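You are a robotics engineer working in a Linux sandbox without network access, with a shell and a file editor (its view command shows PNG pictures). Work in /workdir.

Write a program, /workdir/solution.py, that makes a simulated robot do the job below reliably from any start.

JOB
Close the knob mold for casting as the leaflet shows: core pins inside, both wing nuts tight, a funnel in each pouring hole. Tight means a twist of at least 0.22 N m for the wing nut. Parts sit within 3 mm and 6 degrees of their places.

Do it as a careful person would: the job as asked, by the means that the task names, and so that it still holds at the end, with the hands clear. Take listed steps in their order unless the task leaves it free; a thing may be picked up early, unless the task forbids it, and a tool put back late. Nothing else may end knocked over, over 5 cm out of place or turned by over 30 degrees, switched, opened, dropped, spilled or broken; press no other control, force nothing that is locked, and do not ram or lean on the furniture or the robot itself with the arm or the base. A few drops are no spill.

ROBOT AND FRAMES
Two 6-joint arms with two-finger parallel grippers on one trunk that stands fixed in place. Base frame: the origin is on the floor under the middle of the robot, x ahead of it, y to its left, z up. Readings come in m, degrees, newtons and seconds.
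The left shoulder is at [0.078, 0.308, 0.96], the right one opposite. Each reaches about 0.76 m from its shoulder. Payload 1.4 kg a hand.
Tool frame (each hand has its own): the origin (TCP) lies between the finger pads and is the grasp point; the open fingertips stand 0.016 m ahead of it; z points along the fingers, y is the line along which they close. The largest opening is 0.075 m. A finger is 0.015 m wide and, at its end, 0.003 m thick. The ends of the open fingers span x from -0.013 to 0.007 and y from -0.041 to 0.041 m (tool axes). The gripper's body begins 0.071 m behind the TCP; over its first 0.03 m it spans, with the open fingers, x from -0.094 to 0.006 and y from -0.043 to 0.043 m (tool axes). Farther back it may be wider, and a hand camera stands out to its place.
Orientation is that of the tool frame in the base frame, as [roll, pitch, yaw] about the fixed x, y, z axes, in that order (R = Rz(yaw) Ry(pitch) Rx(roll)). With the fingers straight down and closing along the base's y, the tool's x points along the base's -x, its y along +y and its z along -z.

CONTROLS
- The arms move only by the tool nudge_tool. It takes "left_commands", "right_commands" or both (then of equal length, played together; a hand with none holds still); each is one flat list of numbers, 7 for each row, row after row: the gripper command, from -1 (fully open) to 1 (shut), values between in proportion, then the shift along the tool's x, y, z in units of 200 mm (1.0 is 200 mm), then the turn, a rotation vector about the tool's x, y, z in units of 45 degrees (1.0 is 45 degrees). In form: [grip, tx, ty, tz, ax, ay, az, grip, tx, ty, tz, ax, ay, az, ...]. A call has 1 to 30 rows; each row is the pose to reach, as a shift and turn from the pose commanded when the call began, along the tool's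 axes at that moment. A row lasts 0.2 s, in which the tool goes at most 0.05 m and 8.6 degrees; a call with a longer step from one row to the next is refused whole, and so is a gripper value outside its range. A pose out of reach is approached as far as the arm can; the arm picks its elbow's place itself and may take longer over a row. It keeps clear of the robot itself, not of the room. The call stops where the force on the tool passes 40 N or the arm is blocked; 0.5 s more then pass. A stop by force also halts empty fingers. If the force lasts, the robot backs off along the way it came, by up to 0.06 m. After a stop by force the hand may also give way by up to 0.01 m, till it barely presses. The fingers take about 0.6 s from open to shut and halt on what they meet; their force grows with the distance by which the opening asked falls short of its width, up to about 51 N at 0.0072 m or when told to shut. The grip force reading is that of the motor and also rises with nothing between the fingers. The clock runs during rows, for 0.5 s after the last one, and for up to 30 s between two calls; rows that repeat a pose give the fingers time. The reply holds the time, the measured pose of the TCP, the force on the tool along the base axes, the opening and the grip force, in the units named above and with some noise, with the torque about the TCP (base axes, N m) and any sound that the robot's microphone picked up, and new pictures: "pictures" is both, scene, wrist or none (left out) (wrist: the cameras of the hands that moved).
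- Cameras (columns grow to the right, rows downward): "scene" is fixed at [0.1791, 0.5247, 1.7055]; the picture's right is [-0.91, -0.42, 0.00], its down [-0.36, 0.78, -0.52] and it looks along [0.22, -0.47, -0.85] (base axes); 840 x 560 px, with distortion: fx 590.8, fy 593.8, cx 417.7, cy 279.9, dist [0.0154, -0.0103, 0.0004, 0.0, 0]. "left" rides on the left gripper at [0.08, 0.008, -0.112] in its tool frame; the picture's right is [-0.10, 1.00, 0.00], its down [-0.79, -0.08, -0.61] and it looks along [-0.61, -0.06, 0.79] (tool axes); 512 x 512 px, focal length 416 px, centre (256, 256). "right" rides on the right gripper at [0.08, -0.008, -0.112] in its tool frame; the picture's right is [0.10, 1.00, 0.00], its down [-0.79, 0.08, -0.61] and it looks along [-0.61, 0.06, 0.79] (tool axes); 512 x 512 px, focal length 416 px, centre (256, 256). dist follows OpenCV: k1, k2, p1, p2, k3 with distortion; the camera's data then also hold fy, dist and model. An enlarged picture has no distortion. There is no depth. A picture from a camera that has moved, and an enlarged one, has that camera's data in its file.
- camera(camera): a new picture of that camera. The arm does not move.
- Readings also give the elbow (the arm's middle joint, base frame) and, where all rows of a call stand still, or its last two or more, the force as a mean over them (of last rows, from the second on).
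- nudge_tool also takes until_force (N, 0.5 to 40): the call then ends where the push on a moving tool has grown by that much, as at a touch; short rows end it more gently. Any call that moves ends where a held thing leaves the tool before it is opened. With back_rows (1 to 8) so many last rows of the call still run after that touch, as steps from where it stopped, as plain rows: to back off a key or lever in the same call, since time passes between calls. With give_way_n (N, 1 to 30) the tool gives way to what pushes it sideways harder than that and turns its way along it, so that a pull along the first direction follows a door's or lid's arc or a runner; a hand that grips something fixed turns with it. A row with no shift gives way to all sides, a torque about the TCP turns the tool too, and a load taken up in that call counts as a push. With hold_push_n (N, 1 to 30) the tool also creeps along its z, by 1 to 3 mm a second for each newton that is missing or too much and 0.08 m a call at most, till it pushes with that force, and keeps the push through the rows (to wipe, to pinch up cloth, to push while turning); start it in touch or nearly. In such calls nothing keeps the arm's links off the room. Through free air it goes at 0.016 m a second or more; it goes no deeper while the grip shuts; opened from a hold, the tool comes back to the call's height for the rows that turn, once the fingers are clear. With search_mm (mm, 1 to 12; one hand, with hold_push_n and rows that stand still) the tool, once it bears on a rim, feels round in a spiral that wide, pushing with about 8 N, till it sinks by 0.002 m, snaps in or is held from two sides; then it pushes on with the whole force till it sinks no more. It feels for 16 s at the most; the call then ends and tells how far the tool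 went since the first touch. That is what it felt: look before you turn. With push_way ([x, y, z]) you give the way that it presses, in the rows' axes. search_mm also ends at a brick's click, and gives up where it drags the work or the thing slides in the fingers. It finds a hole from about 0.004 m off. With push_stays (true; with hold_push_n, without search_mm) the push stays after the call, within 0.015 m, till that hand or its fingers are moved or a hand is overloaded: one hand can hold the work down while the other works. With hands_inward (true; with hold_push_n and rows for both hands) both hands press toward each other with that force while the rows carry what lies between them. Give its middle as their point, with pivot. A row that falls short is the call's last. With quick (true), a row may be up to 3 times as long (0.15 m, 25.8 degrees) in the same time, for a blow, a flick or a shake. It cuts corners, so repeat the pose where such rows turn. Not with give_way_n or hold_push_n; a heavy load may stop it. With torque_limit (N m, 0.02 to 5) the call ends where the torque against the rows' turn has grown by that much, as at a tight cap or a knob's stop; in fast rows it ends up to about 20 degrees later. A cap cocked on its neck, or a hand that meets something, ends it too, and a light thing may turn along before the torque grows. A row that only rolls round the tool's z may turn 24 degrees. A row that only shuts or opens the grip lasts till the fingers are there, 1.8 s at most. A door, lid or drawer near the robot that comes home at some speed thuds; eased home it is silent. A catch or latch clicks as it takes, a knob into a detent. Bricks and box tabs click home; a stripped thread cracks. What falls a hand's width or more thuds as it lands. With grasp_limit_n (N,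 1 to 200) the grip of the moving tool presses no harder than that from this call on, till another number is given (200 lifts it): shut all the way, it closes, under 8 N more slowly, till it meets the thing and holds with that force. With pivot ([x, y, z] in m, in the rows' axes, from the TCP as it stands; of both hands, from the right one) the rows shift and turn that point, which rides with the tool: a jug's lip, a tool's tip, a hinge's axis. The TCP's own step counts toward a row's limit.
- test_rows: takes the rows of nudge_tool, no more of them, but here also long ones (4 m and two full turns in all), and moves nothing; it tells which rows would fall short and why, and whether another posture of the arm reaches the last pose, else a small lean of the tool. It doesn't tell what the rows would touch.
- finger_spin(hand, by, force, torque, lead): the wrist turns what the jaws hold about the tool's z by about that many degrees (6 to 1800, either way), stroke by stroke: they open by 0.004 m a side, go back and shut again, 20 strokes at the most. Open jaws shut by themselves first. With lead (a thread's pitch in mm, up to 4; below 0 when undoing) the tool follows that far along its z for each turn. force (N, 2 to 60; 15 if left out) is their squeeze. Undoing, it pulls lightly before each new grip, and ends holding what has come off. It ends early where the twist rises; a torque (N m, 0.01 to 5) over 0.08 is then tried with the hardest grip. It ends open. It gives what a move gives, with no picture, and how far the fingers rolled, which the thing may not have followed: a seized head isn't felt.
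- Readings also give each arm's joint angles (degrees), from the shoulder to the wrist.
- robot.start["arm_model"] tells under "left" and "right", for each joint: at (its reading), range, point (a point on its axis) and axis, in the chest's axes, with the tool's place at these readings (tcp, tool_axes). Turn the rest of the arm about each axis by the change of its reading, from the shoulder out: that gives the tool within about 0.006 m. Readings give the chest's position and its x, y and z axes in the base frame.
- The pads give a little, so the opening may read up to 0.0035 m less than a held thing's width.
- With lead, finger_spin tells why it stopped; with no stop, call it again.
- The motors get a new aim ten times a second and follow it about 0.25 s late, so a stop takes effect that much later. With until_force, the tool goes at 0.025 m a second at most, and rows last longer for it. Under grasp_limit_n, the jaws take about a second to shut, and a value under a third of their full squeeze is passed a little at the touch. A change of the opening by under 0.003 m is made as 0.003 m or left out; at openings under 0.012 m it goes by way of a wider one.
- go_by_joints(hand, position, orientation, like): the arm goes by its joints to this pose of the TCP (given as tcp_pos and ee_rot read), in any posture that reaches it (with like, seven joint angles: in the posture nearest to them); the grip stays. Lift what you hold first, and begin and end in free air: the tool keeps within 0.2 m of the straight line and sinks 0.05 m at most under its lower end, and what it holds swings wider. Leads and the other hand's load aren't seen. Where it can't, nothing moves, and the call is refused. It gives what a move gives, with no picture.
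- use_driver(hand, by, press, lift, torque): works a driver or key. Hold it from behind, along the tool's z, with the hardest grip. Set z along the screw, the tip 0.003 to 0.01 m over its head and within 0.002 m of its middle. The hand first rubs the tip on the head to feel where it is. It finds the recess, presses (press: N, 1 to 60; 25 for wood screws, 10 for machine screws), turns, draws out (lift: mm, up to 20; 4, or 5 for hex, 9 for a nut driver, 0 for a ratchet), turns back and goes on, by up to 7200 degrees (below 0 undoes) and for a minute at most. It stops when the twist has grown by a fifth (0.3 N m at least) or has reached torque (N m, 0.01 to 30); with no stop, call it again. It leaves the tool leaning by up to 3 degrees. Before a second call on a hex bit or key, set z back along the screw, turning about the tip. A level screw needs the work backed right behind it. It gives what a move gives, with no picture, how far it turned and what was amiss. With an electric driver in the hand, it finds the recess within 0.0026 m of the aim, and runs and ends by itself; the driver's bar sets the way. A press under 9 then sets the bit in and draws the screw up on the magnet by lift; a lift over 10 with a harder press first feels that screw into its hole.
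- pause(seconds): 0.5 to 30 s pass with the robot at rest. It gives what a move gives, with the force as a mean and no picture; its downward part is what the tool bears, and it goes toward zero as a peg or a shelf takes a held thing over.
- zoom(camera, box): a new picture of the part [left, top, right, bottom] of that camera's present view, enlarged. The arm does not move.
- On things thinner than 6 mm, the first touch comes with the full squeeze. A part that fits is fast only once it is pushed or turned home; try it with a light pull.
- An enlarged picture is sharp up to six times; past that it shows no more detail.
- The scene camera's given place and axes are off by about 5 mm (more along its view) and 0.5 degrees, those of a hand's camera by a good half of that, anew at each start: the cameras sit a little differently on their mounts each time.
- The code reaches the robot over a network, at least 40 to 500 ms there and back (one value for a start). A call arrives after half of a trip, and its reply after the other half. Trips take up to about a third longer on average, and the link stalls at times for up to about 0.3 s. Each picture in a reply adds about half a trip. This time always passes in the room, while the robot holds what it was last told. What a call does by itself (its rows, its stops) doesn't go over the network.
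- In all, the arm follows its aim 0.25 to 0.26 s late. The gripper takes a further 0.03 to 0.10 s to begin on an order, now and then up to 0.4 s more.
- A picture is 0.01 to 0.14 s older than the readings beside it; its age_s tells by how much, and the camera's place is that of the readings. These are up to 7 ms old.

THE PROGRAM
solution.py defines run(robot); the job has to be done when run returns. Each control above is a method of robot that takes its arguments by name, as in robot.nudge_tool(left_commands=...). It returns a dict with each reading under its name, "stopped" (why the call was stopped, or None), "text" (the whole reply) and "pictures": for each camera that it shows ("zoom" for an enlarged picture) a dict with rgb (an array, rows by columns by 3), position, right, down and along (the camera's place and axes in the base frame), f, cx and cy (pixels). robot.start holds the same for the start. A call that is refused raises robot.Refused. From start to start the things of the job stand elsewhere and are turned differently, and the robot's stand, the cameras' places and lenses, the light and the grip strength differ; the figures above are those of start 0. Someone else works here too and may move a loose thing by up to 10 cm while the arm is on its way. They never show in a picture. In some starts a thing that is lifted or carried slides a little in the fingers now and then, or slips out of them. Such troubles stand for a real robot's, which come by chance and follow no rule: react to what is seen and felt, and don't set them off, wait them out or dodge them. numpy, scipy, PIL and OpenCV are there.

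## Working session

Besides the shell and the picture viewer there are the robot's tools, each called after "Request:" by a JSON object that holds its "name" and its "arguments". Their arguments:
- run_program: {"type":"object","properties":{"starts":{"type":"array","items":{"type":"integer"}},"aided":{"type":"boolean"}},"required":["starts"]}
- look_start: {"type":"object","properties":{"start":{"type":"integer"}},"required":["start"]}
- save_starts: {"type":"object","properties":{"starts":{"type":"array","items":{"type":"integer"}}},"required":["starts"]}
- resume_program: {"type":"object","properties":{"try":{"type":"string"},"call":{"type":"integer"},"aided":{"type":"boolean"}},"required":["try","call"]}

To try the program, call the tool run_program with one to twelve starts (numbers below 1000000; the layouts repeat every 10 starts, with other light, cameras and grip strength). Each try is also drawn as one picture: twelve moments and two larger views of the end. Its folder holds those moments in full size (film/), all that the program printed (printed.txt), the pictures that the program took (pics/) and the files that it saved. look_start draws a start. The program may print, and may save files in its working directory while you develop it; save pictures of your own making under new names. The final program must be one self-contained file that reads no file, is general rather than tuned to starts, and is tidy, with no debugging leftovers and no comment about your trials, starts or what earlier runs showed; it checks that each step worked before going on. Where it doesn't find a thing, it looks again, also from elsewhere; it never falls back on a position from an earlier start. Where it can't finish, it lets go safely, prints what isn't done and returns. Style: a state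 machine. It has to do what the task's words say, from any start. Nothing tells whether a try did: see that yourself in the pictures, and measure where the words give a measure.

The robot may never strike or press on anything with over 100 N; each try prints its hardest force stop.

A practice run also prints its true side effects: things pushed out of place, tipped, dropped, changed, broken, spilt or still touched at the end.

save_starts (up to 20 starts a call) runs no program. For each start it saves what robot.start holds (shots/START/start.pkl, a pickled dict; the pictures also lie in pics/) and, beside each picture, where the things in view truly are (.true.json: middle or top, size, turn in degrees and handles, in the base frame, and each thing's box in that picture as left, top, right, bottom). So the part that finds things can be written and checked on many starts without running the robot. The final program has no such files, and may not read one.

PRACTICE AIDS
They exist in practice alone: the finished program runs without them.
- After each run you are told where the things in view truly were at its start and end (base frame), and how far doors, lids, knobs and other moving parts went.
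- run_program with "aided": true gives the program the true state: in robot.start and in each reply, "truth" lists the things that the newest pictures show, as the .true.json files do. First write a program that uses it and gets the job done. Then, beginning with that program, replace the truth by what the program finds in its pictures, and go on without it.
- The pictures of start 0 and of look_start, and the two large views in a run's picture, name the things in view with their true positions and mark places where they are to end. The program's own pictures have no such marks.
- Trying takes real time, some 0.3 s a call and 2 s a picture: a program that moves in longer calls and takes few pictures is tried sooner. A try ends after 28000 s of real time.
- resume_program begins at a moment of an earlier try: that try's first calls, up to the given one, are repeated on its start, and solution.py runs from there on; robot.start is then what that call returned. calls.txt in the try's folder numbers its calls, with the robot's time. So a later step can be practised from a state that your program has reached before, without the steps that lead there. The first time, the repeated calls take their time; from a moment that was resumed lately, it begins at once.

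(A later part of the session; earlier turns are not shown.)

```bash
cd /workdir && cat src/g_arm.py && cat mlib.py
```

```text
# ---------------------------------------------------------------- one arm

class Setback(Exception):
    """A step did not work out."""


class Arm:
    """An arm and its camera. Poses are true ones; joint angles are as the motors read them."""

    MOUNTS = {'left': ((-28.45, -31.38, 91.8), (80.3, 7.9, -111.6)),
              'right': ((-30.56, -27.78, 81.12), (80.3, -7.9, -111.0))}
    SWING = np.array([1.3, 2.0, 1.8, 1.8, 1.8, 1.8]) * DEG       # enough to take up a joint's friction and play
    FRICTION = np.array([0.22, 0.8, 0.52, 0.41, 0.41, 0.36]) * DEG       # how far a motor trails its aim
    STIFFNESS = np.array([80, 80, 80, 10, 10, 10])               # N m to the radian

    def __init__(self, robot, hand):
        self.robot, self.hand = robot, hand
        self.chain = Chain(robot.start, hand)
        self.reply = robot.start
        self.errors = np.zeros(12)      # joint offsets, shift of the foot, turn of the tool
        self.mount = frame(rot(np.array(self.MOUNTS[hand][0]) * DEG), np.array(self.MOUNTS[hand][1]) * MM)
        self.given_mount = inv(self.reading()) @ camera_pose(robot.start['pictures'][hand])
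        self.aim = self.read()          # the joints as last commanded
        self.aim_gain = np.full(6, 0.5)     # how readily that is corrected by where the motors come to stand
        self.friction = self.FRICTION
        self.grip = -1.0
        self.load = None                # the thing in the fingers, and its pose in the tool's frame
        self.side = np.sign(self.chain.foot[1])
        self.berth = self.fence = None  # the tool's pose when parked, and the y at which the other arm's room begins

    # -- readings

    def value(self, name):
        return np.array(self.reply[f'{self.hand}_{name}'], float)

    def reading(self):
        return frame(Rotation.from_euler('xyz', self.value('ee_rot'), degrees=True).as_matrix(), self.value('tcp_pos'))

    def read(self):
        return self.chain.solve(self.reading())

    def opening(self):
        return float(self.value('opening'))

    def pose(self, q=None):
        q, e = self.read() if q is None else q, self.errors
        return shift(*e[6:9]) @ self.chain.pose(q + e[:6]) @ frame(rot(e[9:]))

    def joints(self, T):
        e = self.errors
        return self.chain.solve(shift(*-e[6:9]) @ T @ frame(rot(-e[9:])), Chain.LEAST_BEND + e[2]) - e[:6]

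    def room(self, T, opening=0.05):
        """How far (radians) the arm is from a joint's limit, or from meeting the robot, at each pose."""
        q = self.joints(T)
        limits = np.minimum(self.chain.room(q), self.chain.room(q + self.errors[:6]))
        across = np.min([self.side * (T[..., 1, 3] - back * T[..., 1, 2] - self.fence) for back in (0, 0.17)], axis=0)
        gaps = np.min([self.chain.clearance(q, T) - 0.085, self.chain.headroom(q, opening), across], axis=0)
        return np.minimum(limits, gaps / 0.15)

    # -- pictures

    def snap(self, points):
        """A picture from the hand as the robot gives it, enlarged to the given points, if any."""
        if points is not None:
            pixels = np.clip(View(self.robot.start['pictures'][self.hand], self.pose() @ self.mount).project(points), 0, 511)
            side = float(np.clip(np.ptp(pixels, axis=0).max(), 96, 512))
            corner = np.clip((pixels.min(0) + pixels.max(0) - side) / 2, 0, 512 - side)
            if side < 440:
                return self.robot.zoom(camera=self.hand, box=[int(v) for v in (*corner, *(corner + side))])['pictures']['zoom']
        return self.robot.camera(camera=self.hand)['pictures'][self.hand]

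    def picture(self, points=None):
        """A view from the hand at rest; the hand itself is noted as being in the way."""
        for _ in range(3):
            picture = self.snap(points)
            since = gap(camera_pose(picture), self.reading() @ self.given_mount)
            if norm(since[:3]) < 3 * MM and norm(since[3:]) < 0.3 * DEG:
                break
            note('unrest', since)
            self.reply = self.robot.pause(seconds=1.0)
        view = View(picture, self.pose() @ self.mount)
        view.screens.append((self, gripper_solids(self.opening()), self.pose(), 1.0 * MM))
        return view

    # -- motion

    def follow(self, motor, aim):
        """Where the motors come to stand for an aim."""
        return np.clip(motor, aim - self.friction, aim + self.friction)

    def send(self, steps, **options):
        """One call, with a row for each step (a pose in the frame of the tool as last commanded)."""
        rows = [(self.grip, *(step[:3, 3] / 0.2), *(rotvec(step[:3, :3]) / (45 * DEG))) for step in steps]
        self.reply = self.robot.nudge_tool(**{f'{self.hand}_commands': np.ravel(rows).tolist()}, **options)
        if self.load and 'left the tool' in (self.reply['stopped'] or ''):
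            self.lost_track()
            raise Setback(f'the {self.load[0].kind.name} slipped out of the fingers')
        return self.reply['stopped']

    def play(self, aims, free=True, **options):
        """Run through aims for the joints, one to a row. Returns why the run was stopped, if it was."""
        rows, last = [], self.aim
        pace = 3 if options.get('quick') else 1
        for q in aims:
            way = gap(self.chain.pose(q), self.chain.pose(last)) / pace
            angle = max(norm(way[3:]), np.abs(q - last).max() / pace)
            count = int(max(1, np.ceil(norm(way[:3]) / 0.045), np.ceil(angle / (8 * DEG))))
            rows += [last + (q - last) * (i + 1) / count for i in range(count)]
            last = q
        motor, side = self.read(), np.zeros(6)
        for first in range(0, len(rows), 30):
            back = inv(self.chain.pose(self.aim))
            stopped = self.send([back @ self.chain.pose(q) for q in rows[first:first + 30]], **options)
            if stopped or 'out of reach' in self.reply['text']:
                self.lost_track()
                return stopped or 'out of reach'
            for self.aim in rows[first:first + 30]:
                before, motor = motor, self.follow(motor, self.aim)
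                side = np.where(motor != before, np.sign(motor - before), side)
        if free:
            self.adapt(side, np.abs(side) * (motor - self.read()))
        return None

    def adapt(self, side, miss):
        """Correct aim and friction by how far the motors, having come from these sides, stand from where they should."""
        steady = self.aim_gain < 0.3
        if (steady & (np.abs(miss) > 2 * DEG)).any():       # that is believed only if it comes again
            self.aim_gain[:] = 0.6
            return
        self.aim = self.aim - self.aim_gain * miss
        change = 0.12 * side * np.clip(miss, -0.5 * DEG, 0.5 * DEG) * steady
        self.friction = np.clip(self.friction + change, 0.6 * self.FRICTION, 1.35 * self.FRICTION)
        self.aim_gain = np.where(side != 0, np.maximum(0.55 * self.aim_gain, 0.2), self.aim_gain)

    def lost_track(self):
        self.aim = self.read()
        self.aim_gain = np.full(6, 0.9)

    def lead(self, path):
        """The aims that take the joints along a path, in spite of their friction."""
        motor, aim, aims = self.read(), self.aim, []
        for q in path:
            aim = np.where(np.abs(q - motor) > 0.04 * DEG, q + np.sign(q - motor) * self.friction, aim)
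            motor = self.follow(motor, aim)
            aims.append(aim)
        return aims

    def sides(self, T):
        """The way that each joint turns on the way down to a pose; idle ones turn so as to undo each other."""
        q = self.joints(T)
        down, jacobian = q - self.joints(raised(T, 0.02)), self.chain.jacobian(q)
        sides = np.where(down < 0, -1.0, 1.0)
        sides[[0, 4, 5]] = 1, -np.sign(jacobian[:3, 0] @ jacobian[:3, 4]), 1
        return sides

    def stroke(self, T, sides, height=20 * MM, **options):
        """Swing up and come down to a pose, with each joint coming from its side: this repeats closely."""
        q, over = self.joints(T), self.joints(raised(T, height))
        path = [over - sides * self.SWING] * 2 + [over - sides * self.SWING / 2, over, (over + q) / 2, q]
        rise = self.lead([over, over]) if self.pose()[2, 3] < T[2, 3] + height / 2 else []
        return self.play(rise + [p + sides * self.friction for p in path], **options)

    def bear(self, T, force):
        """Go to a pose and push down there with a force."""
        q = self.joints(T)
        return self.play([self.lead([q])[0] - force * self.chain.jacobian(q)[2] / self.STIFFNESS], free=False)

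    def line(self, a, b, step=25 * MM):
        """Joint angles along the straight line between two poses, without the first."""
        way = gap(b, a)
        count = int(max(1, np.ceil(norm(way[:3]) / step), np.ceil(norm(way[3:]) / (5 * DEG))))
        return list(self.joints(np.array([moved(a, way * (i + 1) / count) for i in range(count)])))

    def glide(self, T, step=25 * MM, **options):
        return self.play(self.lead(self.line(self.pose(), T, step)), **options)

    def reach(self, T, within=1.0 * MM, tries=3):
        """Glide to a pose in free air, and again while it is missed."""
        for _ in range(tries):
            if self.glide(T, 12 * MM):
                return False
            if norm(gap(self.pose(), T)[:3]) < within:
                return True
        return False

    def set_opening(self, opening, **options):
        self.grip = float(np.clip(1 - 2 * opening / 0.075, -1, 1))
        return self.play([self.aim], free=False, **options)


def calibrate(arms, sightings, landmark):
    """Fit the arms' errors and a level landmark's place to sightings (arm, joints, pose in the camera's frame).

    Returns the landmark's pose and how badly each sighting fits."""
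    doubt = np.r_[np.tile(np.r_[np.full(6, 2 * DEG), 5 * MM, 5 * MM, 12 * MM, np.full(3, 0.7 * DEG)], len(arms)), 1, 1, 1]

    def misses(x):
        for arm, errors in zip(arms, x[:-3].reshape(-1, 12)):
            arm.errors = errors
        place = moved(landmark, np.r_[x[-3:-1], 0, 0, 0, x[-1]])
        return np.array([gap(arm.pose(q) @ arm.mount @ seen, place) for arm, q, seen in sightings]) \
            / np.repeat([1.5 * MM, 0.35 * DEG], 3)

    x = np.r_[np.concatenate([arm.errors for arm in arms]), 0, 0, 0]
    for tolerance in (1e4, 1e4, 4, 4, 4):
        miss = misses(x)
        slope = np.stack([(misses(x + 1e-5 * e) - miss) / 1e-5 for e in np.eye(len(x))], -1)
        weight = (1 + (miss ** 2).mean(1) / tolerance) ** -0.5
        A, b = (slope * weight[:, None, None]).reshape(-1, len(x)), (miss * weight[:, None]).ravel()
        x = x - np.linalg.solve(A.T @ A + np.diag(doubt ** -2.0), A.T @ b + x / doubt ** 2)
    return moved(landmark, np.r_[x[-3:-1], 0, 0, 0, x[-1]]), np.sqrt((misses(x) ** 2).mean(1))
def save(cell,tag):
    st={'arms':[{k:v for k,v in a.__dict__.items() if k in('errors','mount','aim','friction','aim_gain','grip')} for a in cell.arms],
        'load':[(cell.things.index(a.load[0]),a.load[1]) if a.load else None for a in cell.arms],'working':[a in cell.working for a in cell.arms],
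        'things':[(t.kind.name,t.pose,t.seat) for t in cell.things],'calls':_T['calls'],'start':{k:v for k,v in cell.robot.start.items()} if not _T.get('saved') else None,
        'job':{k:v for k,v in cell.__dict__.items() if k in('lost_at','tight','doubted','audited','setbacks','rounds')},'run_in':[cell.things.index(t) for t in cell.run_in if t in cell.things],
        'grasped':[(cell.arms.index(a),T) for a,T in cell.grasped]}
    if st['start']: pickle.dump(st['start'],open('state_start.pkl','wb')); _T['saved']=True
    st['start']=None; pickle.dump(st,open(f'state_{tag}.pkl','wb'))
def restore(robot,path):
    import os
    st=pickle.load(open(path,'rb')); now=robot.start; robot.start=st['start'] or pickle.load(open(os.path.dirname(path)+'/state_start.pkl','rb')); cell=Job(robot); cell.things=[]
    K={k.name:k for k in (PINK,TEAL,PLATE,PIN,FUNNEL,NUT,BASE,BOARD,LEAFLET)}
    for n,p,s in st['things']: t=Thing(K[n],p); t.seat=s; cell.things.append(t)
    cell.base=[t for t in cell.things if t.kind is BASE][0]; cell.board=[t for t in cell.things if t.kind is BOARD][0]
    cell.leaflet=[t for t in cell.things if t.kind is LEAFLET][0]; keep=cell.leaflet.pose; cell.place_board(cell.board.pose); cell.leaflet.pose=keep
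    for a,d,l in zip(cell.arms,st['arms'],st['load']): a.__dict__.update(d); a.aim=a.aim-d.get('droop',0); a.reply=now; a.load=(cell.things[l[0]],l[1]) if l else None
    cell.working={a for a,w in zip(cell.arms,st['working']) if w}; _T['calls']=st['calls']
    cell.__dict__.update(st.get('job',{})); cell.run_in={cell.things[i] for i in st.get('run_in',[])}; cell.grasped=[(cell.arms[i],T) for i,T in st.get('grasped',[])]
    return cell
```

```bash
cd /workdir && cat src/n_bench.py
```

```text
# ---------------------------------------------------------------- handling the parts

def upright(kind, T, goal):
    """The pose at a goal that is turned least from T, among those that look the same."""
    if kind.round or kind is NUT:
        return frame(aligning(T[:3, 2], goal[:3, 2]) @ T[:3, :3], goal[:3, 3])
    return min(goal @ kind.twins, key=lambda G: norm(gap(G, T)[3:]))


class Insertion:
    """The steps by which a held part is put into its seat."""

    STUD = stud_shape()

    def __init__(self, bench, leg):
        self.bench, self.arm, self.turned = bench, leg.arm, leg.end
        self.kind = leg.arm.load[0].kind
        self.seat = min(bench.free_seats(self.kind), key=lambda S: norm(gap(bench.base.pose @ S, leg.end)[:2]))
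        self.entry, self.tries = self.kind.entry, 0
        self.sides = self.arm.sides(self.tool(self.entry))

    def place(self, height):
        return upright(self.kind, self.turned, self.bench.base.pose @ self.seat) @ shift(z=height)

    def tool(self, height):
        return self.place(height) @ inv(self.arm.load[1])

    def miss(self):
        return gap(self.arm.pose() @ self.arm.load[1], self.place(0))

    def survey(self):
        """See the seat past the held part, from near by."""
        bench, arm, T = self.bench, self.arm, self.tool(self.entry)
        if self.kind.small:
            there = raised(T, 32 * MM)
        else:
            rise = MAT_Z + 0.125 - self.place(self.entry)[2, 3]
            there = max((shift(*(T[:3, 1] * side + rise * EZ)) @ T for side in (-0.05, 0.05)), key=arm.room)
        bench.travel(arm, raised(there, 0.012))
        arm.stroke(there, self.sides, 12 * MM)
        bench.look(arm, True)
        if self.kind is NUT:
            self.spot_stud()
        if min(arm.room(self.tool(0)), arm.room(self.tool(self.entry + 20 * MM))) < -3 * DEG:
            raise Setback(f'the {self.kind.name} has turned in the fingers')
        if not self.kind.small:
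            bench.travel(arm, self.tool(self.entry + 25 * MM))
        arm.aim_gain[:] = 0.8

    def spot_stud(self):
        """The plate has play on the studs, so the stud itself is measured."""
        bench = self.bench
        foot = bench.base.pose @ shift(*self.seat[:2, 3])
        view = bench.screen(self.arm.picture(apply(foot, [(x, x, 0.083 + z) for x in (-0.02, 0.02) for z in (-0.02, 0.02)])), bench.base)
        fit = best_of(fit_pose([view], self.STUD, foot @ shift(x, y), spread((1, 1, 0.01), 0.01), MM, None, foot)
                      for x, y in product((-0.7 * MM, 0, 0.7 * MM), repeat=2))
        note('stud', fit.support, fit.count, gap(fit.pose, foot))
        trace('stud', view, [(self.STUD, fit.pose), (bench.mold(), bench.base.pose)])
        if fit.support > 0.5 and norm(gap(fit.pose, foot)[:2]) < 2 * MM:
            self.seat = shift(*(inv(bench.base.pose) @ fit.pose)[:2, 3], self.seat[2, 3])

    def gauge(self, gain):
        """A small part that bears on the rim tells how far from the camera it is held."""
        arm = self.arm
        thing, hold = arm.load
        ray = unit(thing.pose[:3, 3] - (arm.pose() @ arm.mount)[:3, 3])
        deeper = gain * np.clip(self.miss()[2] - self.entry, -4 * MM, 4 * MM) / -ray[2]
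        arm.load = thing, inv(arm.pose()) @ shift(*(deeper * ray)) @ arm.pose() @ hold

    def touch_rim(self):
        self.arm.stroke(self.tool(self.entry - 5 * MM) @ shift(y=5 * MM), self.sides, 25 * MM, free=False)
        self.bench.look(self.arm)
        note('gauge', self.miss(), self.arm.value('ft_force').tolist())
        self.gauge(1.0)

    def hover(self, most):
        """Come down to just over the entry, till that repeats well."""
        for count in range(most):
            self.arm.stroke(self.tool(self.entry + 3 * MM), self.sides)
            self.bench.look(self.arm)
            note('hover', self.miss())
            if norm(self.miss()[:2]) < (0.9 if count else 0.5) * MM:
                break

    def enter(self):
        """Lower the part into its guide, with each try a little farther off the aim. Tells whether it is in."""
        arm = self.arm
        aim, inside = self.entry - np.array((9, 4.2) if self.entry > 8 * MM else (6, 2.2)) * MM
        aside = 0.5 * MM * np.sqrt(max(self.tries - 1, 0)) * np.array([np.cos(2.4 * self.tries), np.sin(2.4 * self.tries)])
        self.tries += 1
        arm.stroke(shift(*aside) @ self.tool(aim), self.sides, self.entry + 20 * MM - aim, free=False)
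        note('down', self.miss(), arm.value('ft_force').tolist())
        if self.miss()[2] > inside - 1.2 * MM:
            self.bench.look(arm)
            note('seen', self.miss())
        height = self.miss()[2]
        if height > inside + MM and self.kind.small:
            self.gauge(0.6)
        return height <= inside

    def press(self):
        """Push the part home; the plate is let go just short, with the fingertips clear of the half beneath it."""
        end = 3 * MM if self.kind is PLATE else -7 * MM
        self.arm.glide(shift(*self.miss()[:2]) @ self.tool(end), 5 * MM, free=False)
        note('seat', self.miss(), self.arm.value('ft_force').tolist())


class Bench(Finder):
    """Taking parts up, carrying them and putting them in."""

    def __init__(self, robot):
        super().__init__(robot)
        self.grasped = []       # arm and pose of the tool for each grasp so far; they aren't liked a second time
        self.lost_at = None

    def lose(self, thing):
        self.things.remove(thing)
        self.lost_at = thing.middle()

    # -- planning

    def relief_ahead(self, thing, kinds):
        """The relief without a thing, as it will be once the parts of some kinds are in their seats."""
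        return self.relief(thing, more=[Thing(kind, self.base.pose @ seat) for kind in kinds for seat in self.free_seats(kind)])

    def source(self, thing, relief):
        """The station at which a resting thing is taken up. A grasp that was tried before costs more."""
        station = Station(self.arms, relief, thing.kind.grasps, thing.kind.equals(raised(thing.pose, relief.lift(thing))))
        if not thing.kind.small and self.on_mold(thing.middle()):       # the shut fingers must not catch the part beneath
            for costs, tools in zip(station.costs, station.tools):
                costs[np.isinf(relief.crowding(tools, thing.kind.grasps[0].width))] = np.inf
        for arm, T in self.grasped:
            tools = station.tools[self.arms.index(arm)]
            alike = np.linalg.norm(tools[:, :3, :3] - T[:3, :3], axis=(1, 2)) < 0.25
            station.costs[self.arms.index(arm)] += 2 * (alike & (np.linalg.norm(tools[:, :3, 3] - T[:3, 3], axis=1) < 0.015))
        return station

    def toil(self, thing, relief):
        """The cost of the best way to take a thing up."""
        return (self.source(thing, relief).costs + [grasp.cost for grasp in thing.kind.grasps]).min()

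    def goal(self, kind, relief, grasps, slack=0.0):
        """The station at which a kind of part is let go in one of its seats."""
        poses = [self.base.pose @ seat @ twin for seat in self.free_seats(kind) for twin in (PIN if kind is NUT else kind).twins]
        slack += {PLATE: 12, PIN: -1}.get(kind, 4) * MM
        station = Station(self.arms, relief, grasps, poses, slack=slack, rise=kind.entry + 20 * MM)
        station.costs[:, [not grasp.final for grasp in grasps]] = np.inf
        return station

    def plan_taking(self, things):
        """The first leg for the handiest of some resting things, or None."""
        options = []
        for thing in things:
            now, later = self.relief(thing), self.relief_ahead(thing, PARTS[:PARTS.index(thing.kind)])
            source, goal = self.source(thing, now), self.goal(thing.kind, later, thing.kind.grasps)
            costs = source.costs + [grasp.cost for grasp in thing.kind.grasps]
            if np.isfinite(costs.min()):
                options.append((min((costs + goal.costs).min(), costs.min() + 20), thing, now.lift(thing), later, source, goal))
        for _, thing, lift, relief, source, goal in sorted(options, key=lambda option: option[0]):
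            kind = thing.kind
            leg = plan_carry(self.arms, relief, kind, kind.grasps, source.costs, goal, kind is self.due())
            if leg:
                note('plan', kind.name, leg.arm.hand, leg.cost, leg.final, 'w', leg.grasp.width, 'lean put', 180 - tilt(leg.end @ leg.grasp.pose) / DEG, 'part tilt', tilt(leg.end) / DEG)
                leg.thing = thing
                leg.start = raised(source.parts[self.arms.index(leg.arm), kind.grasps.index(leg.grasp)], -lift)
                return leg
        return None

    def plan_onward(self, leg):
        """A leg toward the seat for a thing as it truly sits in the fingers, or None."""
        (thing, hold), relief = leg.arm.load, self.relief()
        grasps = [*thing.kind.grasps, Grasp(inv(hold), leg.grasp.width, leg.grasp.opening)]
        outset = np.full((2, len(grasps)), np.inf)
        outset[self.arms.index(leg.arm), -1] = 0
        return plan_carry(self.arms, relief, thing.kind, grasps, outset, self.goal(thing.kind, relief, grasps, 1.5 * MM), True)

    # -- taking up and letting go

    def approach(self, leg):
        """Go over a thing and look at it. Returns where to close the fingers, or None if the plan no longer fits."""
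        arm, thing, pose, kind = leg.arm, leg.thing, leg.start, leg.thing.kind
        arm.grip = 1 - 2 * leg.grasp.opening / 0.075
        self.travel(arm, raised(pose @ leg.grasp.pose, 0.05))
        if not self.spot(arm, thing, 0.02):
            self.lose(thing)
            raise Setback(f'the {kind.name} is not where it was')
        now = min(kind.equals(thing.pose), key=lambda P: norm(gap(P, pose)[3:]))
        if kind.round and tilt(thing.pose) < 25 * DEG:
            now = upright(kind, pose, thing.pose)
        change = gap(now @ shift(*kind.middle), pose @ shift(*kind.middle))
        note('approach', change, 'lean', 180 - tilt(now @ leg.grasp.pose) / DEG)
        if norm(change[:2]) > 12 * MM or norm(change[3:]) > 10 * DEG or arm.room(now @ leg.grasp.pose) < DEG:
            return None
        thing.pose = now if kind.round else min(thing.pose @ kind.twins, key=lambda P: norm(gap(P, now)[3:]))
        return now @ leg.grasp.pose

    def straddle(self, leg, T):
        """Bring the open fingers round a thing. A low grasp is surest with the tips touching down."""
        arm, relief = leg.arm, self.relief(leg.thing)
        low = relief.gaps(raised(T, relief.lift(leg.thing))[None], gripper_points(leg.grasp.opening))[0, 0] < 3 * MM
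        arm.glide(raised(T, 0.03))
        arm.reach(raised(T, 7 * MM * low), 1.5 * MM)
        if low:
            arm.glide(raised(T, -2 * MM), 4 * MM, free=False)
        miss = gap(arm.pose(), T)
        note('straddle', low, miss, arm.value('ft_force').tolist())
        if norm(miss[:2]) > 4.5 * MM or abs(miss[2]) > (6.5 if low else 4.5) * MM:
            raise Setback(f'the fingers did not get to the {leg.thing.kind.name}')

    def take(self, leg, T):
        arm, thing = leg.arm, leg.thing
        self.grasped.append((arm, T))
        self.straddle(leg, T)
        arm.set_opening(0)
        note('closed', arm.opening(), arm.value('finger_force'), gap(arm.pose(), T))
        if not leg.grasp.holds(arm.opening()):
            arm.set_opening(max(leg.grasp.opening, arm.opening() + 6 * MM))
            raise Setback(f'the fingers missed the {thing.kind.name}')
        hold = inv(arm.pose()) @ thing.pose
        hold[1, 3] -= (inv(arm.pose()) @ T)[1, 3]
        arm.load = thing, hold
        arm.aim_gain[:] = 0.8
        arm.glide(raised(arm.pose(), 0.05))
        thing.pose = arm.pose() @ hold
        if leg.grasp.rough:
            return
        view = self.screen(arm.picture(thing.corners(8 * MM)))
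        seen = self.spot_load(arm, view, True)
        trace('load', view, [(thing.shape, thing.pose)])
        if not seen:
            raise Setback(f'the {thing.kind.name} sits oddly in the fingers')

    def release(self, arm, opening):
        thing, hold = arm.load
        thing.pose, thing.shape, arm.load = arm.pose() @ hold, thing.kind.shape, None
        arm.play([arm.read()], free=False)
        arm.set_opening(opening)
        if arm.opening() < opening - 3 * MM:        # the fingertips are in a hollow, and would lift the part round it
            arm.set_opening(arm.opening() - 2 * MM)
        arm.aim_gain[:] = 0.8
        arm.glide(raised(arm.pose(), 0.045))

    def put_down(self, leg, planned):
        """Set the held thing on the mat, to be taken up anew. Where it has slid in the fingers and the arm
        can't make up for that, the tool keeps to its planned pose."""
        arm = leg.arm
        (thing, hold), relief = arm.load, self.relief()
        floor, exact = apply(leg.end, thing.kind.corners)[:, 2].min(), leg.end @ inv(hold)
        for share in np.linspace(0, 1, 5):
            T = moved(exact, share * gap(planned, exact))
            T = raised(T, floor - apply(T @ hold, thing.kind.corners)[:, 2].min())
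            if np.isfinite(strain(arm, T, leg.grasp.opening) + relief.crowding(raised(T, 3 * MM)[None], leg.grasp.opening)):
                break
        self.travel(arm, raised(T, 0.03))
        arm.glide(raised(T, 0.008))
        arm.glide(raised(T, -0.004), 4 * MM, free=False)
        note('relay', share, gap(arm.pose(), T), arm.value('ft_force').tolist())
        self.release(arm, leg.grasp.opening)
        if tilt(thing.pose) < 40 * DEG:
            thing.pose = frame(levelled(thing.pose)[:3, :3], (*thing.pose[:2, 3], floor))
        if not self.spot(arm, thing, 0.02):
            self.lose(thing)

    def put_back(self, leg):
        """Set the held thing down where it was taken up."""
        self.put_down(Leg(leg.arm, leg.grasp, leg.start, False, 0), self.grasped[-1][1])

    def push(self, thing):
        """Shove a thing that can't be taken where it lies. Tells whether there was a way to do so."""
        plan = plan_push(self.arms, self.relief(thing), self.relief(), thing)
        if plan is None:
            return False
        arm, first, last = plan
        arm.grip = 1.0
        self.travel(arm, raised(first, 0.05))
        before = thing.middle()
        note('push', thing.kind.name, arm.hand, (before / MM).round().tolist(), gap(last, first), 180 - tilt(first) / DEG)
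        if not self.spot(arm, thing, 0.02):
            self.lose(thing)
        elif norm((thing.middle() - before)[:2]) < 10 * MM:
            first, last = (shift(*(thing.middle() - before)[:2]) @ T for T in (first, last))
            arm.glide(raised(first, 0.02))
            arm.reach(first, 1.5 * MM, 2)
            arm.glide(last, 6 * MM, free=False)
            arm.glide(shift(*(8 * MM * unit(gap(first, last)[:3]))) @ arm.pose(), 6 * MM)
            arm.glide(raised(arm.pose(), 0.05))
            thing.pose = shift(*(gap(last, first)[:2] * 0.7)) @ thing.pose
            self.lose(thing)
        return True

    # -- putting in

    def look(self, arm, afresh=False):
        """Measure the held thing and the mold in the same pictures."""
        thing, hold = arm.load
        thing.pose = arm.pose() @ hold
        views = [self.screen(arm.picture())]
        if thing.kind.small:
            views.append(self.screen(arm.picture(thing.corners(14 * MM))))
        if not self.spot_load(arm, views[-1]):
            raise Setback(f'the {thing.kind.name} sits oddly in the fingers')
        seen = not afresh and self.spot_mold(views, 0, 1) or self.spot_mold(views, 0.015)
        trace('look', views[-1], [(thing.shape, thing.pose), (self.mold(), self.base.pose)])
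        if not seen and (afresh or thing.kind.small):
            raise Setback('the mold is not where it was')
        return views[-1]

    def insert(self, leg):
        """Bring the held thing over its seat, lower it into its guide and press it home. Returns that seat."""
        job = Insertion(self, leg)
        for attempt in range(4):
            job.survey()
            if job.kind is NUT and not attempt:
                job.touch_rim()
            for hovers in (3, 1, 1, 1):
                job.hover(hovers)
                if job.enter():
                    job.press()
                    self.release(leg.arm, leg.grasp.opening)
                    return inv(self.base.pose) @ job.place(0)
            leg.arm.glide(raised(leg.arm.pose(), 0.02), 8 * MM)
        raise Setback(f'the {job.kind.name} does not go in')

    def check_seat(self, thing, seat, arm=None):
        """Look at a thing that was let go at a seat, and note it as seated if it is. The hand that let go of a small
        one may judge alone; otherwise it takes views from two sides."""
        kind, views, eyes = thing.kind, [], []
        thing.seat, thing.pose = None, self.base.pose @ seat
        fit, sits = best_of([]), False
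        for count in range(int(arm is None or not kind.small), 4):
            if count:
                arm = self.overlook(thing.middle(), self.relief(), 0.24, eyes) or self.find_mold()
            fresh = [arm.picture()] + ([arm.picture(thing.corners(0.02))] if kind.small else [])
            eyes.append(fresh[0].pose[:3, 3])
            before = self.base.pose
            if not self.spot_mold(fresh, 0.015):
                continue
            place = thing.pose = self.base.pose @ seat
            for view in views:
                view.carry(self.base.pose @ inv(before))
            views.append(self.screen(fresh[-1]))
            starts = [place] + [T for view in views for _, T in search_pose(view, kind.shape, [place], 6 * MM, thing, level=False)]
            prior = spread((1, 1, 2), 3) if kind.small and len(views) == 1 else spread(3, 3)
            fit = best_of(fit_pose(views, kind.shape, T, prior, 3 * MM, thing, place) for T in starts)
            if not kind.small:
                level = fit_pose(views, kind.shape, place, spread((3, 3, 0.1), (0.02, 0.02, 3), place[:3, :3]), 2 * MM, thing)
                note('   level', level.support, fit.support, gap(fit.pose, place))
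                fit = level if level.support > max(0.7, fit.support - 0.12) else fit
            off = inv(place) @ fit.pose
            note('PLACED', kind.name, len(views), fit.support, fit.count, gap(off, np.eye(4)))
            trace('placed', views[-1], [(kind.shape, fit.pose), (self.mold(), self.base.pose)])
            sits = norm(off[:2, 3]) < 3.5 * MM and off[2, 3] < 2.5 * MM and tilt(off) < (6 if kind.small else 1.5) * DEG
            if sits and fit.support > 0.6 and (kind.small or len(views) > 1):
                break
        if fit.support < 0.5 or not likely(views[-1], kind, fit.pose):
            self.lose(thing)
            raise Setback(f'the {kind.name} did not stay in its place')
        if not sits:
            thing.pose = fit.pose
            raise Setback(f'the {kind.name} does not sit right')
        thing.seat = seat if kind.small else seat @ flat(off)
        thing.pose = self.base.pose @ thing.seat
```

```bash
cd /workdir && for s in 91 93 94 95 96 99; do echo "== $s"; grep -B5 "missed the wing nut" runs/049_start$s/log.txt | grep -v ">>" | cut -c1-190; done; grep -n "holds" -A6 src/e_kinds.py | head -40; grep -n "NUT" src/e_kinds.py
```

```text
== 91
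[339 865s] spot wing nut 0.817 213 [-5.4 0.8 -11.3 10.2 145.2 -1.1]
[339 865s] settle 0.817 0.724 [0.7 0.4 10.9 0.7 -4.1 1.5]
[339 865s] approach [-4.6 1.2 0.2 -3. 0.2 0.7] lean 23.7
[342 872s] straddle True [-0.4 -0.3 -0.1 -0.1 -0.2 -0. ] [-1.3, -0.2, 1.9]
[343 874s] closed 0 45.0 [-0.5 -0.6 0.3 -0.1 -0.1 -0.4]
[344 875s] SETBACK TAKE the fingers missed the wing nut
--
[352 938s] spot wing nut 0.688 257 [1.8 3.7 -5.2 0.8 1.1 0.3]
[352 938s] settle 0.688 0.64 [-0.6 -3.7 5.4 -2.2 -1.7 -1.6]
[352 938s] approach [1.1 -0.2 0.3 -1.2 0.3 -0.3] lean 9.43
[357 954s] straddle True [0.4 -1.5 -0.5 0.1 -0.1 -0.2] [-3.0, -3.3, 3.0]
[358 956s] closed 0.0179 59.6 [2.1 -1.9 -0.3 0. -0.6 -0.1]
[359 957s] SETBACK TAKE the fingers missed the wing nut
--
[365 1016s] spot wing nut 0.706 252 [2.8 1.8 -3.4 1.1 0.9 4.2]
[365 1016s] settle 0.706 0.639 [-1.8 -1. 3.3 -1.6 0.5 -2.1]
[365 1016s] approach [0.9 0.5 0.1 -0.8 1.2 1.7] lean 11.1
[370 1031s] straddle True [-1.2 0.4 -0.7 0.2 0.3 0.1] [-0.4, 0.6, 2.7]
[371 1032s] closed 0.0179 58.4 [-8.7 1.4 -1.9 0.3 1.8 0.1]
[372 1033s] SETBACK TAKE the fingers missed the wing nut
== 93
[265 629s] spot wing nut 0.763 217 [-1.4 2. -4. 4.6 6.1 -0.6]
[265 629s] approach [-0.1 1.1 -4. 4.6 6.1 -0.6] lean 2.94
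[269 636s] straddle True [-2.7 -0.5 -2.4 -0.2 0.6 0.1] [2.6, 0.2, 2.5]
[270 637s] closed 0 39.4 [1.2 1.3 -3. 0.3 -0.4 0.1]
[271 638s] SETBACK TAKE the fingers missed the wing nut
== 94
[440 1029s] spot wing nut 0.796 258 [2. 2.9 -2.6 -21.7 2.2 2.1]
[440 1029s] settle 0.796 0.669 [-2. 0. 2.8 -2.1 0.2 -0.1]
[440 1029s] approach [0.1 3.3 0.1 0. 0.7 2. ] lean 14.3
[442 1034s] straddle False [1. 0.5 0.7 0.2 -0.3 -0.3] [1.9, 2.1, -0.1]
[443 1036s] closed 0.0121 56.6 [1.6 2.6 8.3 0.4 -0.4 0.5]
[444 1037s] SETBACK TAKE the fingers missed the wing nut
== 95
[339 1120s] spot wing nut 0.801 248 [-2.1 1.7 -3.9 3.4 -0.9 -3.1]
[339 1120s] settle 0.801 0.727 [0.1 -0.2 4. -4.2 2.1 1.9]
[339 1120s] approach [-2.3 1.2 0. 0.2 0.3 -2. ] lean 32.1
[342 1128s] straddle True [-0.1 -0.1 4.9 -0.2 0.5 -0.3] [-1.5, 0.0, 3.3]
[343 1129s] closed 0 41.3 [-0.7 -2. 5.4 -0.7 1.2 -0.9]
[344 1131s] SETBACK TAKE the fingers missed the wing nut
== 96
[201 453s] spot wing nut 0.864 265 [-5.3 3.5 -8.9 -1.1 3.3 1.3]
[201 453s] settle 0.864 0.569 [5.7 -10.2 9.5 5.2 -5.2 -6.6]
[201 453s] approach [-0.6 -7.1 -0.1 3.4 1. -5.5] lean 40.4
[204 457s] straddle True [-0.9 1.9 3. 0.4 0. 0.1] [-1.7, -3.8, 1.5]
[205 458s] closed 0 38.0 [0.3 3.2 2.7 0.6 -0.2 0.1]
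[206 459s] SETBACK TAKE the fingers missed the wing nut
== 99
[236 558s] spot wing nut 0.884 252 [1.5 3.3 -3.3 -12.2 18.6 -0.2]
[236 558s] settle 0.884 0.697 [1. -2.7 4.4 -0.9 4.3 2.2]
[236 558s] approach [2.8 0.8 0.9 -2.7 5.7 2. ] lean 16.3
[239 563s] straddle True [-0.4 0.9 3.5 0.4 -0.1 -0.1] [-2.1, -0.3, 4.7]
[240 564s] closed 0.0121 56.1 [0.7 1.4 2.7 0.2 -0.1 -0. ]
[241 566s] SETBACK TAKE the fingers missed the wing nut
--
[347 872s] spot wing nut 0.719 259 [3.9 1.8 -3.6 -10.6 0.1 0.3]
[347 872s] settle 0.719 0.691 [-3.2 -0.5 4.4 -3.1 0.5 -2.6]
[347 872s] approach [0.8 1.7 0.5 -0.2 -1.2 -2.1] lean 16.1
[352 880s] straddle True [1.9 -1. 5.6 -0.1 -0. 0.3] [-0.3, -3.2, 7.1]
[353 882s] closed 0.0094 56.5 [3.6 0.1 4. -0.1 -0.4 0.3]
[354 883s] SETBACK TAKE the fingers missed the wing nut
15:    def holds(self, opening):
16-        return (4 * MM if self.rough else self.width - 4.5 * MM) < opening < self.opening - 3 * MM
17-
18-
19-class Kind:
20-    """A kind of part: its shape, the turns that leave it unchanged, its grasps and its ways of resting."""
21-
144:NUT = Kind('wing nut', nut_shape(), 2).pinched(EY, 6, 17, [4, 1], range(-30, 41, 5))
145:NUT.pinched(EY, 6, 17, [4], (*range(-130, -30, 10), *range(50, 131, 10)), final=-1)
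146:NUT.pinched(EX, 17.5, 45, [5, 2], (*range(0, 90, 5), *range(90, 270, 10), *range(270, 360, 5)), final=-1)
147:NUT.pinched(EX, 14, 45, [3, 1], (*range(70, 131, 5), *range(-130, -69, 5)), final=-1)
148:NUT.scooped(90, 16, (-15, 15, 165, 195)).scooped(117, 16, (-15, 15, 165, 195))
149:NUT.rests_at(117, (90, 117)).rests_at(0, (0, 15, -15, 30, -30))
154:NUT.goes_to([-STUD_X, STUD_X], 84.0, STUD_TOP - 84.0)
160:NUT.lies([(0, 0), (90, -18), (90, 18), (117, 0)], 0.66)
162:PARTS = [PINK, PIN, TEAL, PLATE, NUT, FUNNEL]      # in the leaflet's order
```

```bash
cd /workdir && cat src/e_kinds.py; cat runs/049_start91/log.txt | sed -n '1,400p' | grep -n "\[65[0-9] \|\[66[0-2] " | cut -c1-260
```

```text
# ---------------------------------------------------------------- how each kind of part is held and how it rests

class Grasp:
    """The tool's pose in a part's frame, the part's width there, and how far to open for it.

    Only a final grasp may take the part to its seat. In a rough one the part turns as it likes; that needs a
    given direction of the part to point up."""

    def __init__(self, pose, width, opening, cost=0.0, final=True, up=None):
        self.pose, self.width, self.opening, self.cost, self.final = pose, width, opening, cost, final
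        self.rough, self.up = up is not None, up

    def holds(self, opening):
        return (4 * MM if self.rough else self.width - 4.5 * MM) < opening < self.opening - 3 * MM


class Kind:
    """A kind of part: its shape, the turns that leave it unchanged, its grasps and its ways of resting."""

    def __init__(self, name, shape, twins):
        self.name, self.shape = name, shape
        self.twins = np.array([turn(EZ, 2 * np.pi * i / twins) for i in range(twins)])
        self.round = twins > 2
        self.corners = shape.corners()
        self.middle = (self.corners.min(0) + self.corners.max(0)) / 2
        self.small = np.ptp(self.corners, axis=0).max() < 0.06
        self.grasps, self.rests, self.seats, self.entry = [], [], [], 0.0
        self.proof, self.hues, self.saturations, self.postures = 0.75, (0, 360), (0, 1), [(0, 0)]

    def _offer(self, grasp, spare=2.0):
        points = apply(grasp.pose, gripper_points(grasp.opening))
        if min(hull.distance(points).min() for hull in self.shape.hulls) > spare * MM:
            self.grasps.append(grasp)

    def pinched(self, closing, height, width, depths, pitches, final=56):
        """Add grasps that close along an axis at a height, with the fingertips so deep past that point.

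        Those pitched by more than final degrees only serve to move the part elsewhere."""
        down = frame(np.column_stack([np.cross(closing, -EZ), closing, -EZ]), (0, 0, height * MM))
        for depth, pitch, (spare, cost) in product(depths, pitches, ((14, 0), (7, 3))):
            pose = down @ turn(EY, -pitch * DEG) @ shift(z=(depth - 14.5) * MM)
            self._offer(Grasp(pose, width * MM, (width + spare) * MM, cost + 0.25 * (max(depths) - depth),
                              abs(pitch) <= final))
        return self

    def clasped(self, width, floors, offsets, overlap, slanted=(27, 35, 42, 49)):
        """Add grasps across a block, with the lowest fingertip at a floor and both so far below its top.

        Slanted, rolled and skewed ones reach farther, but the block may turn in them."""
        square = product([0], range(-30, 21, 10), (0, -6, 6, -12, 12))
        skewed = product((0, -8, 8, -16, 16), slanted, (0, -6, 6, -12, 12))
        for (yaw, pitch, roll), (rank, floor), x in product([*square, *skewed], enumerate(floors), offsets):
            opening = min(width + (13 + 0.5 * abs(yaw) if roll else 20), 75)
            open_tips, shut_tips = (np.array([[(u, side * half, 15) for u in (-6, 6)] for side in (-1, 1)]) * MM
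                                    for half in (opening / 2 + 3, width / 2))
            pose = turn(EZ, yaw * DEG) @ turn(EX, roll * DEG) @ tool_turn(0, pitch) @ shift(z=-7 * MM)
            pose = shift(x * MM, 0, (floor - 0.42 * abs(roll)) * MM - apply(pose, open_tips)[..., 2].min()) @ pose
            if yaw * roll >= 0 and apply(pose, shut_tips)[..., 2].min(1).max() < self.corners[:, 2].max() - overlap * MM:
                cost = 1.5 * rank + (abs(roll) + 0.7 * abs(yaw)) / 4 + 3 * abs(x) / max(offsets)
                self._offer(Grasp(pose, width * MM, opening * MM, cost, abs(yaw) < 10 and pitch < 40), 3.5)
        return self

    def scooped(self, slant, height, yaws=range(0, 360, 15)):
        """Add rough grasps for the part lying at a slant, aimed at a height on its axis; at yaw 0 they close across that."""
        rest = self.flattest(self.grounded(slant))
        aim = apply(rest, (0, 0, height * MM)) * (1, 1, 0)
        for yaw, pitch in product(yaws, (-20, 0, 20, 30, 35, 40, 45)):
            width = 2 * np.abs((apply(rest, self.corners) - aim) @ tool_turn(yaw + 90)[:3, 1]).max()
            pose = shift(*aim) @ shift(z=(2.5 + abs(pitch) / 15) * MM) @ tool_turn(yaw + 90, pitch) @ shift(z=-14.5 * MM)
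            self._offer(Grasp(inv(rest) @ pose, width, 0.008 * np.ceil(width / 0.008 + 1), 5, False, rest[2, :3]))
        return self

    def flattest(self, T):
        """The pose of a lying part that is free to roll, rolled so that the axis it is pinched along is level."""
        if not self.small or not 25 * DEG < tilt(T) < 155 * DEG:
            return T
        side, axis = unit(np.cross(EZ, T[:3, 2])), T[:3, 2]
        pinched = frame(np.column_stack([np.cross(side, axis), side, axis]), T[:3, 3])
        return pinched if self.round else pinched @ turn(EZ, np.pi / 2)

    def equals(self, T):
        """All the poses that a part at T could be taken to have."""
        flat = self.flattest(T)
        if self.round:
            return flat @ (self.twins if flat is T else self.twins[::12])
        roll = abs(T[2, 0] - flat[2, 0])
        return np.vstack([P @ self.twins for P in [flat] * int(roll < np.sin(30 * DEG)) + [T] * int(roll > np.sin(6 * DEG))])

    def grounded(self, slant, roll=0.0):
        """The pose of the part, slanted about the x axis, with its lowest point on the origin's level."""
        T = turn(EX, slant * DEG) @ turn(EZ, roll)
        middle = apply(T, self.middle)
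        return shift(-middle[0], -middle[1], -apply(T, self.corners)[:, 2].min()) @ T

    def rests_at(self, angle, put=None):
        """Add a way of resting, and the slants at which the part may be let go to end that way."""
        self.rests.append((self.grounded(angle), [(self.grounded(a), abs(a - angle) * DEG) for a in put or (angle,)]))
        return self

    def looks(self, hues, saturations):
        self.hues, self.saturations = hues, saturations

    def lies(self, postures, proof):
        """Note the slants and rolls at which the part may be found, and how much of its lines must be seen to believe in it."""
        self.postures, self.proof = postures, proof

    def tinted(self, rgb):
        """Which pixels have the part's colour."""
        hue, saturation, value = cv2.split(cv2.cvtColor(rgb / np.float32(255), cv2.COLOR_RGB2HSV))
        return ((hue - self.hues[0]) % 360 <= self.hues[1] - self.hues[0]) & (value > 0.12) \
            & (saturation >= self.saturations[0]) & (saturation <= self.saturations[1])

    def lying(self, spot):
        """Poses, finely enough spaced for a search, in which the part may lie on a spot."""
        poses = []
        for slant, roll in self.postures:
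            span = 360 if slant % 180 else 1 if self.round else 180
            poses += [shift(*spot) @ turn(EZ, yaw * DEG) @ self.grounded(slant, roll * DEG)
                      for yaw in range(0, span, 12 if self.small else 4)]
        return poses

    def tumbled(self, spot):
        """Poses of all sorts, for a small part that leans on something at a spot."""
        poses = []
        for slant in np.linspace(0, 180, 10):
            rolls = 1 if self.round else max(1, round(8 * np.sin(slant * DEG)))
            for roll, yaw in product(np.arange(rolls) * np.pi / rolls, np.arange(18) * np.pi / 9):
                poses.append(shift(*spot) @ turn(EZ, yaw) @ self.grounded(slant, roll))
        return poses

    def goes_to(self, offsets, height, entry):
        """Note the part's places on the base, and how far above them it meets what guides it."""
        self.seats, self.entry = [shift(x * MM, 0, height * MM) for x in offsets], entry * MM
        return self


PINK = Kind('pink mold half', pink_shape(), 2).clasped(56, [7], (0, -22, 22, -43, 43), 7).rests_at(0)
TEAL = Kind('teal mold half', teal_shape(), 2).clasped(56, [6], (0, -22, 22, -43, 43), 8).rests_at(0)
PLATE = Kind('clamp plate', plate_shape(), 2).clasped(50, [-4, 1], (0, -25, 25, -50, 50), 6.3, (27, 35)).rests_at(0)
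PIN = Kind('core pin', pin_shape(), 24).pinched(EY, 23.5, 12, [2, 0.5], range(-120, 121, 5)).scooped(90, 15).rests_at(90)
FUNNEL = Kind('funnel', funnel_shape(), 24).pinched(EY, 39, 34, [10], range(-120, 121, 5)).scooped(70, 22.5).rests_at(70)
NUT = Kind('wing nut', nut_shape(), 2).pinched(EY, 6, 17, [4, 1], range(-30, 41, 5))
NUT.pinched(EY, 6, 17, [4], (*range(-130, -30, 10), *range(50, 131, 10)), final=-1)
NUT.pinched(EX, 17.5, 45, [5, 2], (*range(0, 90, 5), *range(90, 270, 10), *range(270, 360, 5)), final=-1)
NUT.pinched(EX, 14, 45, [3, 1], (*range(70, 131, 5), *range(-130, -69, 5)), final=-1)
NUT.scooped(90, 16, (-15, 15, 165, 195)).scooped(117, 16, (-15, 15, 165, 195))
NUT.rests_at(117, (90, 117)).rests_at(0, (0, 15, -15, 30, -30))
PINK.goes_to([0], POCKET_FLOOR, 4.2)
PIN.goes_to([-CAVITY_X, CAVITY_X], 22.8, 10.4)
TEAL.goes_to([0], 38.7, 5.4)
PLATE.goes_to([0], 66.7, STUD_TOP - 66.7)
NUT.goes_to([-STUD_X, STUD_X], 84.0, STUD_TOP - 84.0)
FUNNEL.goes_to([-CAVITY_X, CAVITY_X], 59.8, 17.0)
PINK.looks((-65, 8), (0.08, 0.55))
TEAL.looks((150, 195), (0.28, 1))
PLATE.looks((-15, 32), (0.18, 0.7))
PIN.lies([(0, 0), (90, 0), (180, 0)], 0.79)
NUT.lies([(0, 0), (90, -18), (90, 18), (117, 0)], 0.66)
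FUNNEL.lies([(0, 0), (70, 0), (180, 0)], 0.66)
PARTS = [PINK, PIN, TEAL, PLATE, NUT, FUNNEL]      # in the leaflet's order
BASE = Kind('clamp base', base_shape(), 2)
BOARD = Kind('board', board_shape(), 1)
LEAFLET = Kind('leaflet', leaflet_shape(), 1)
```

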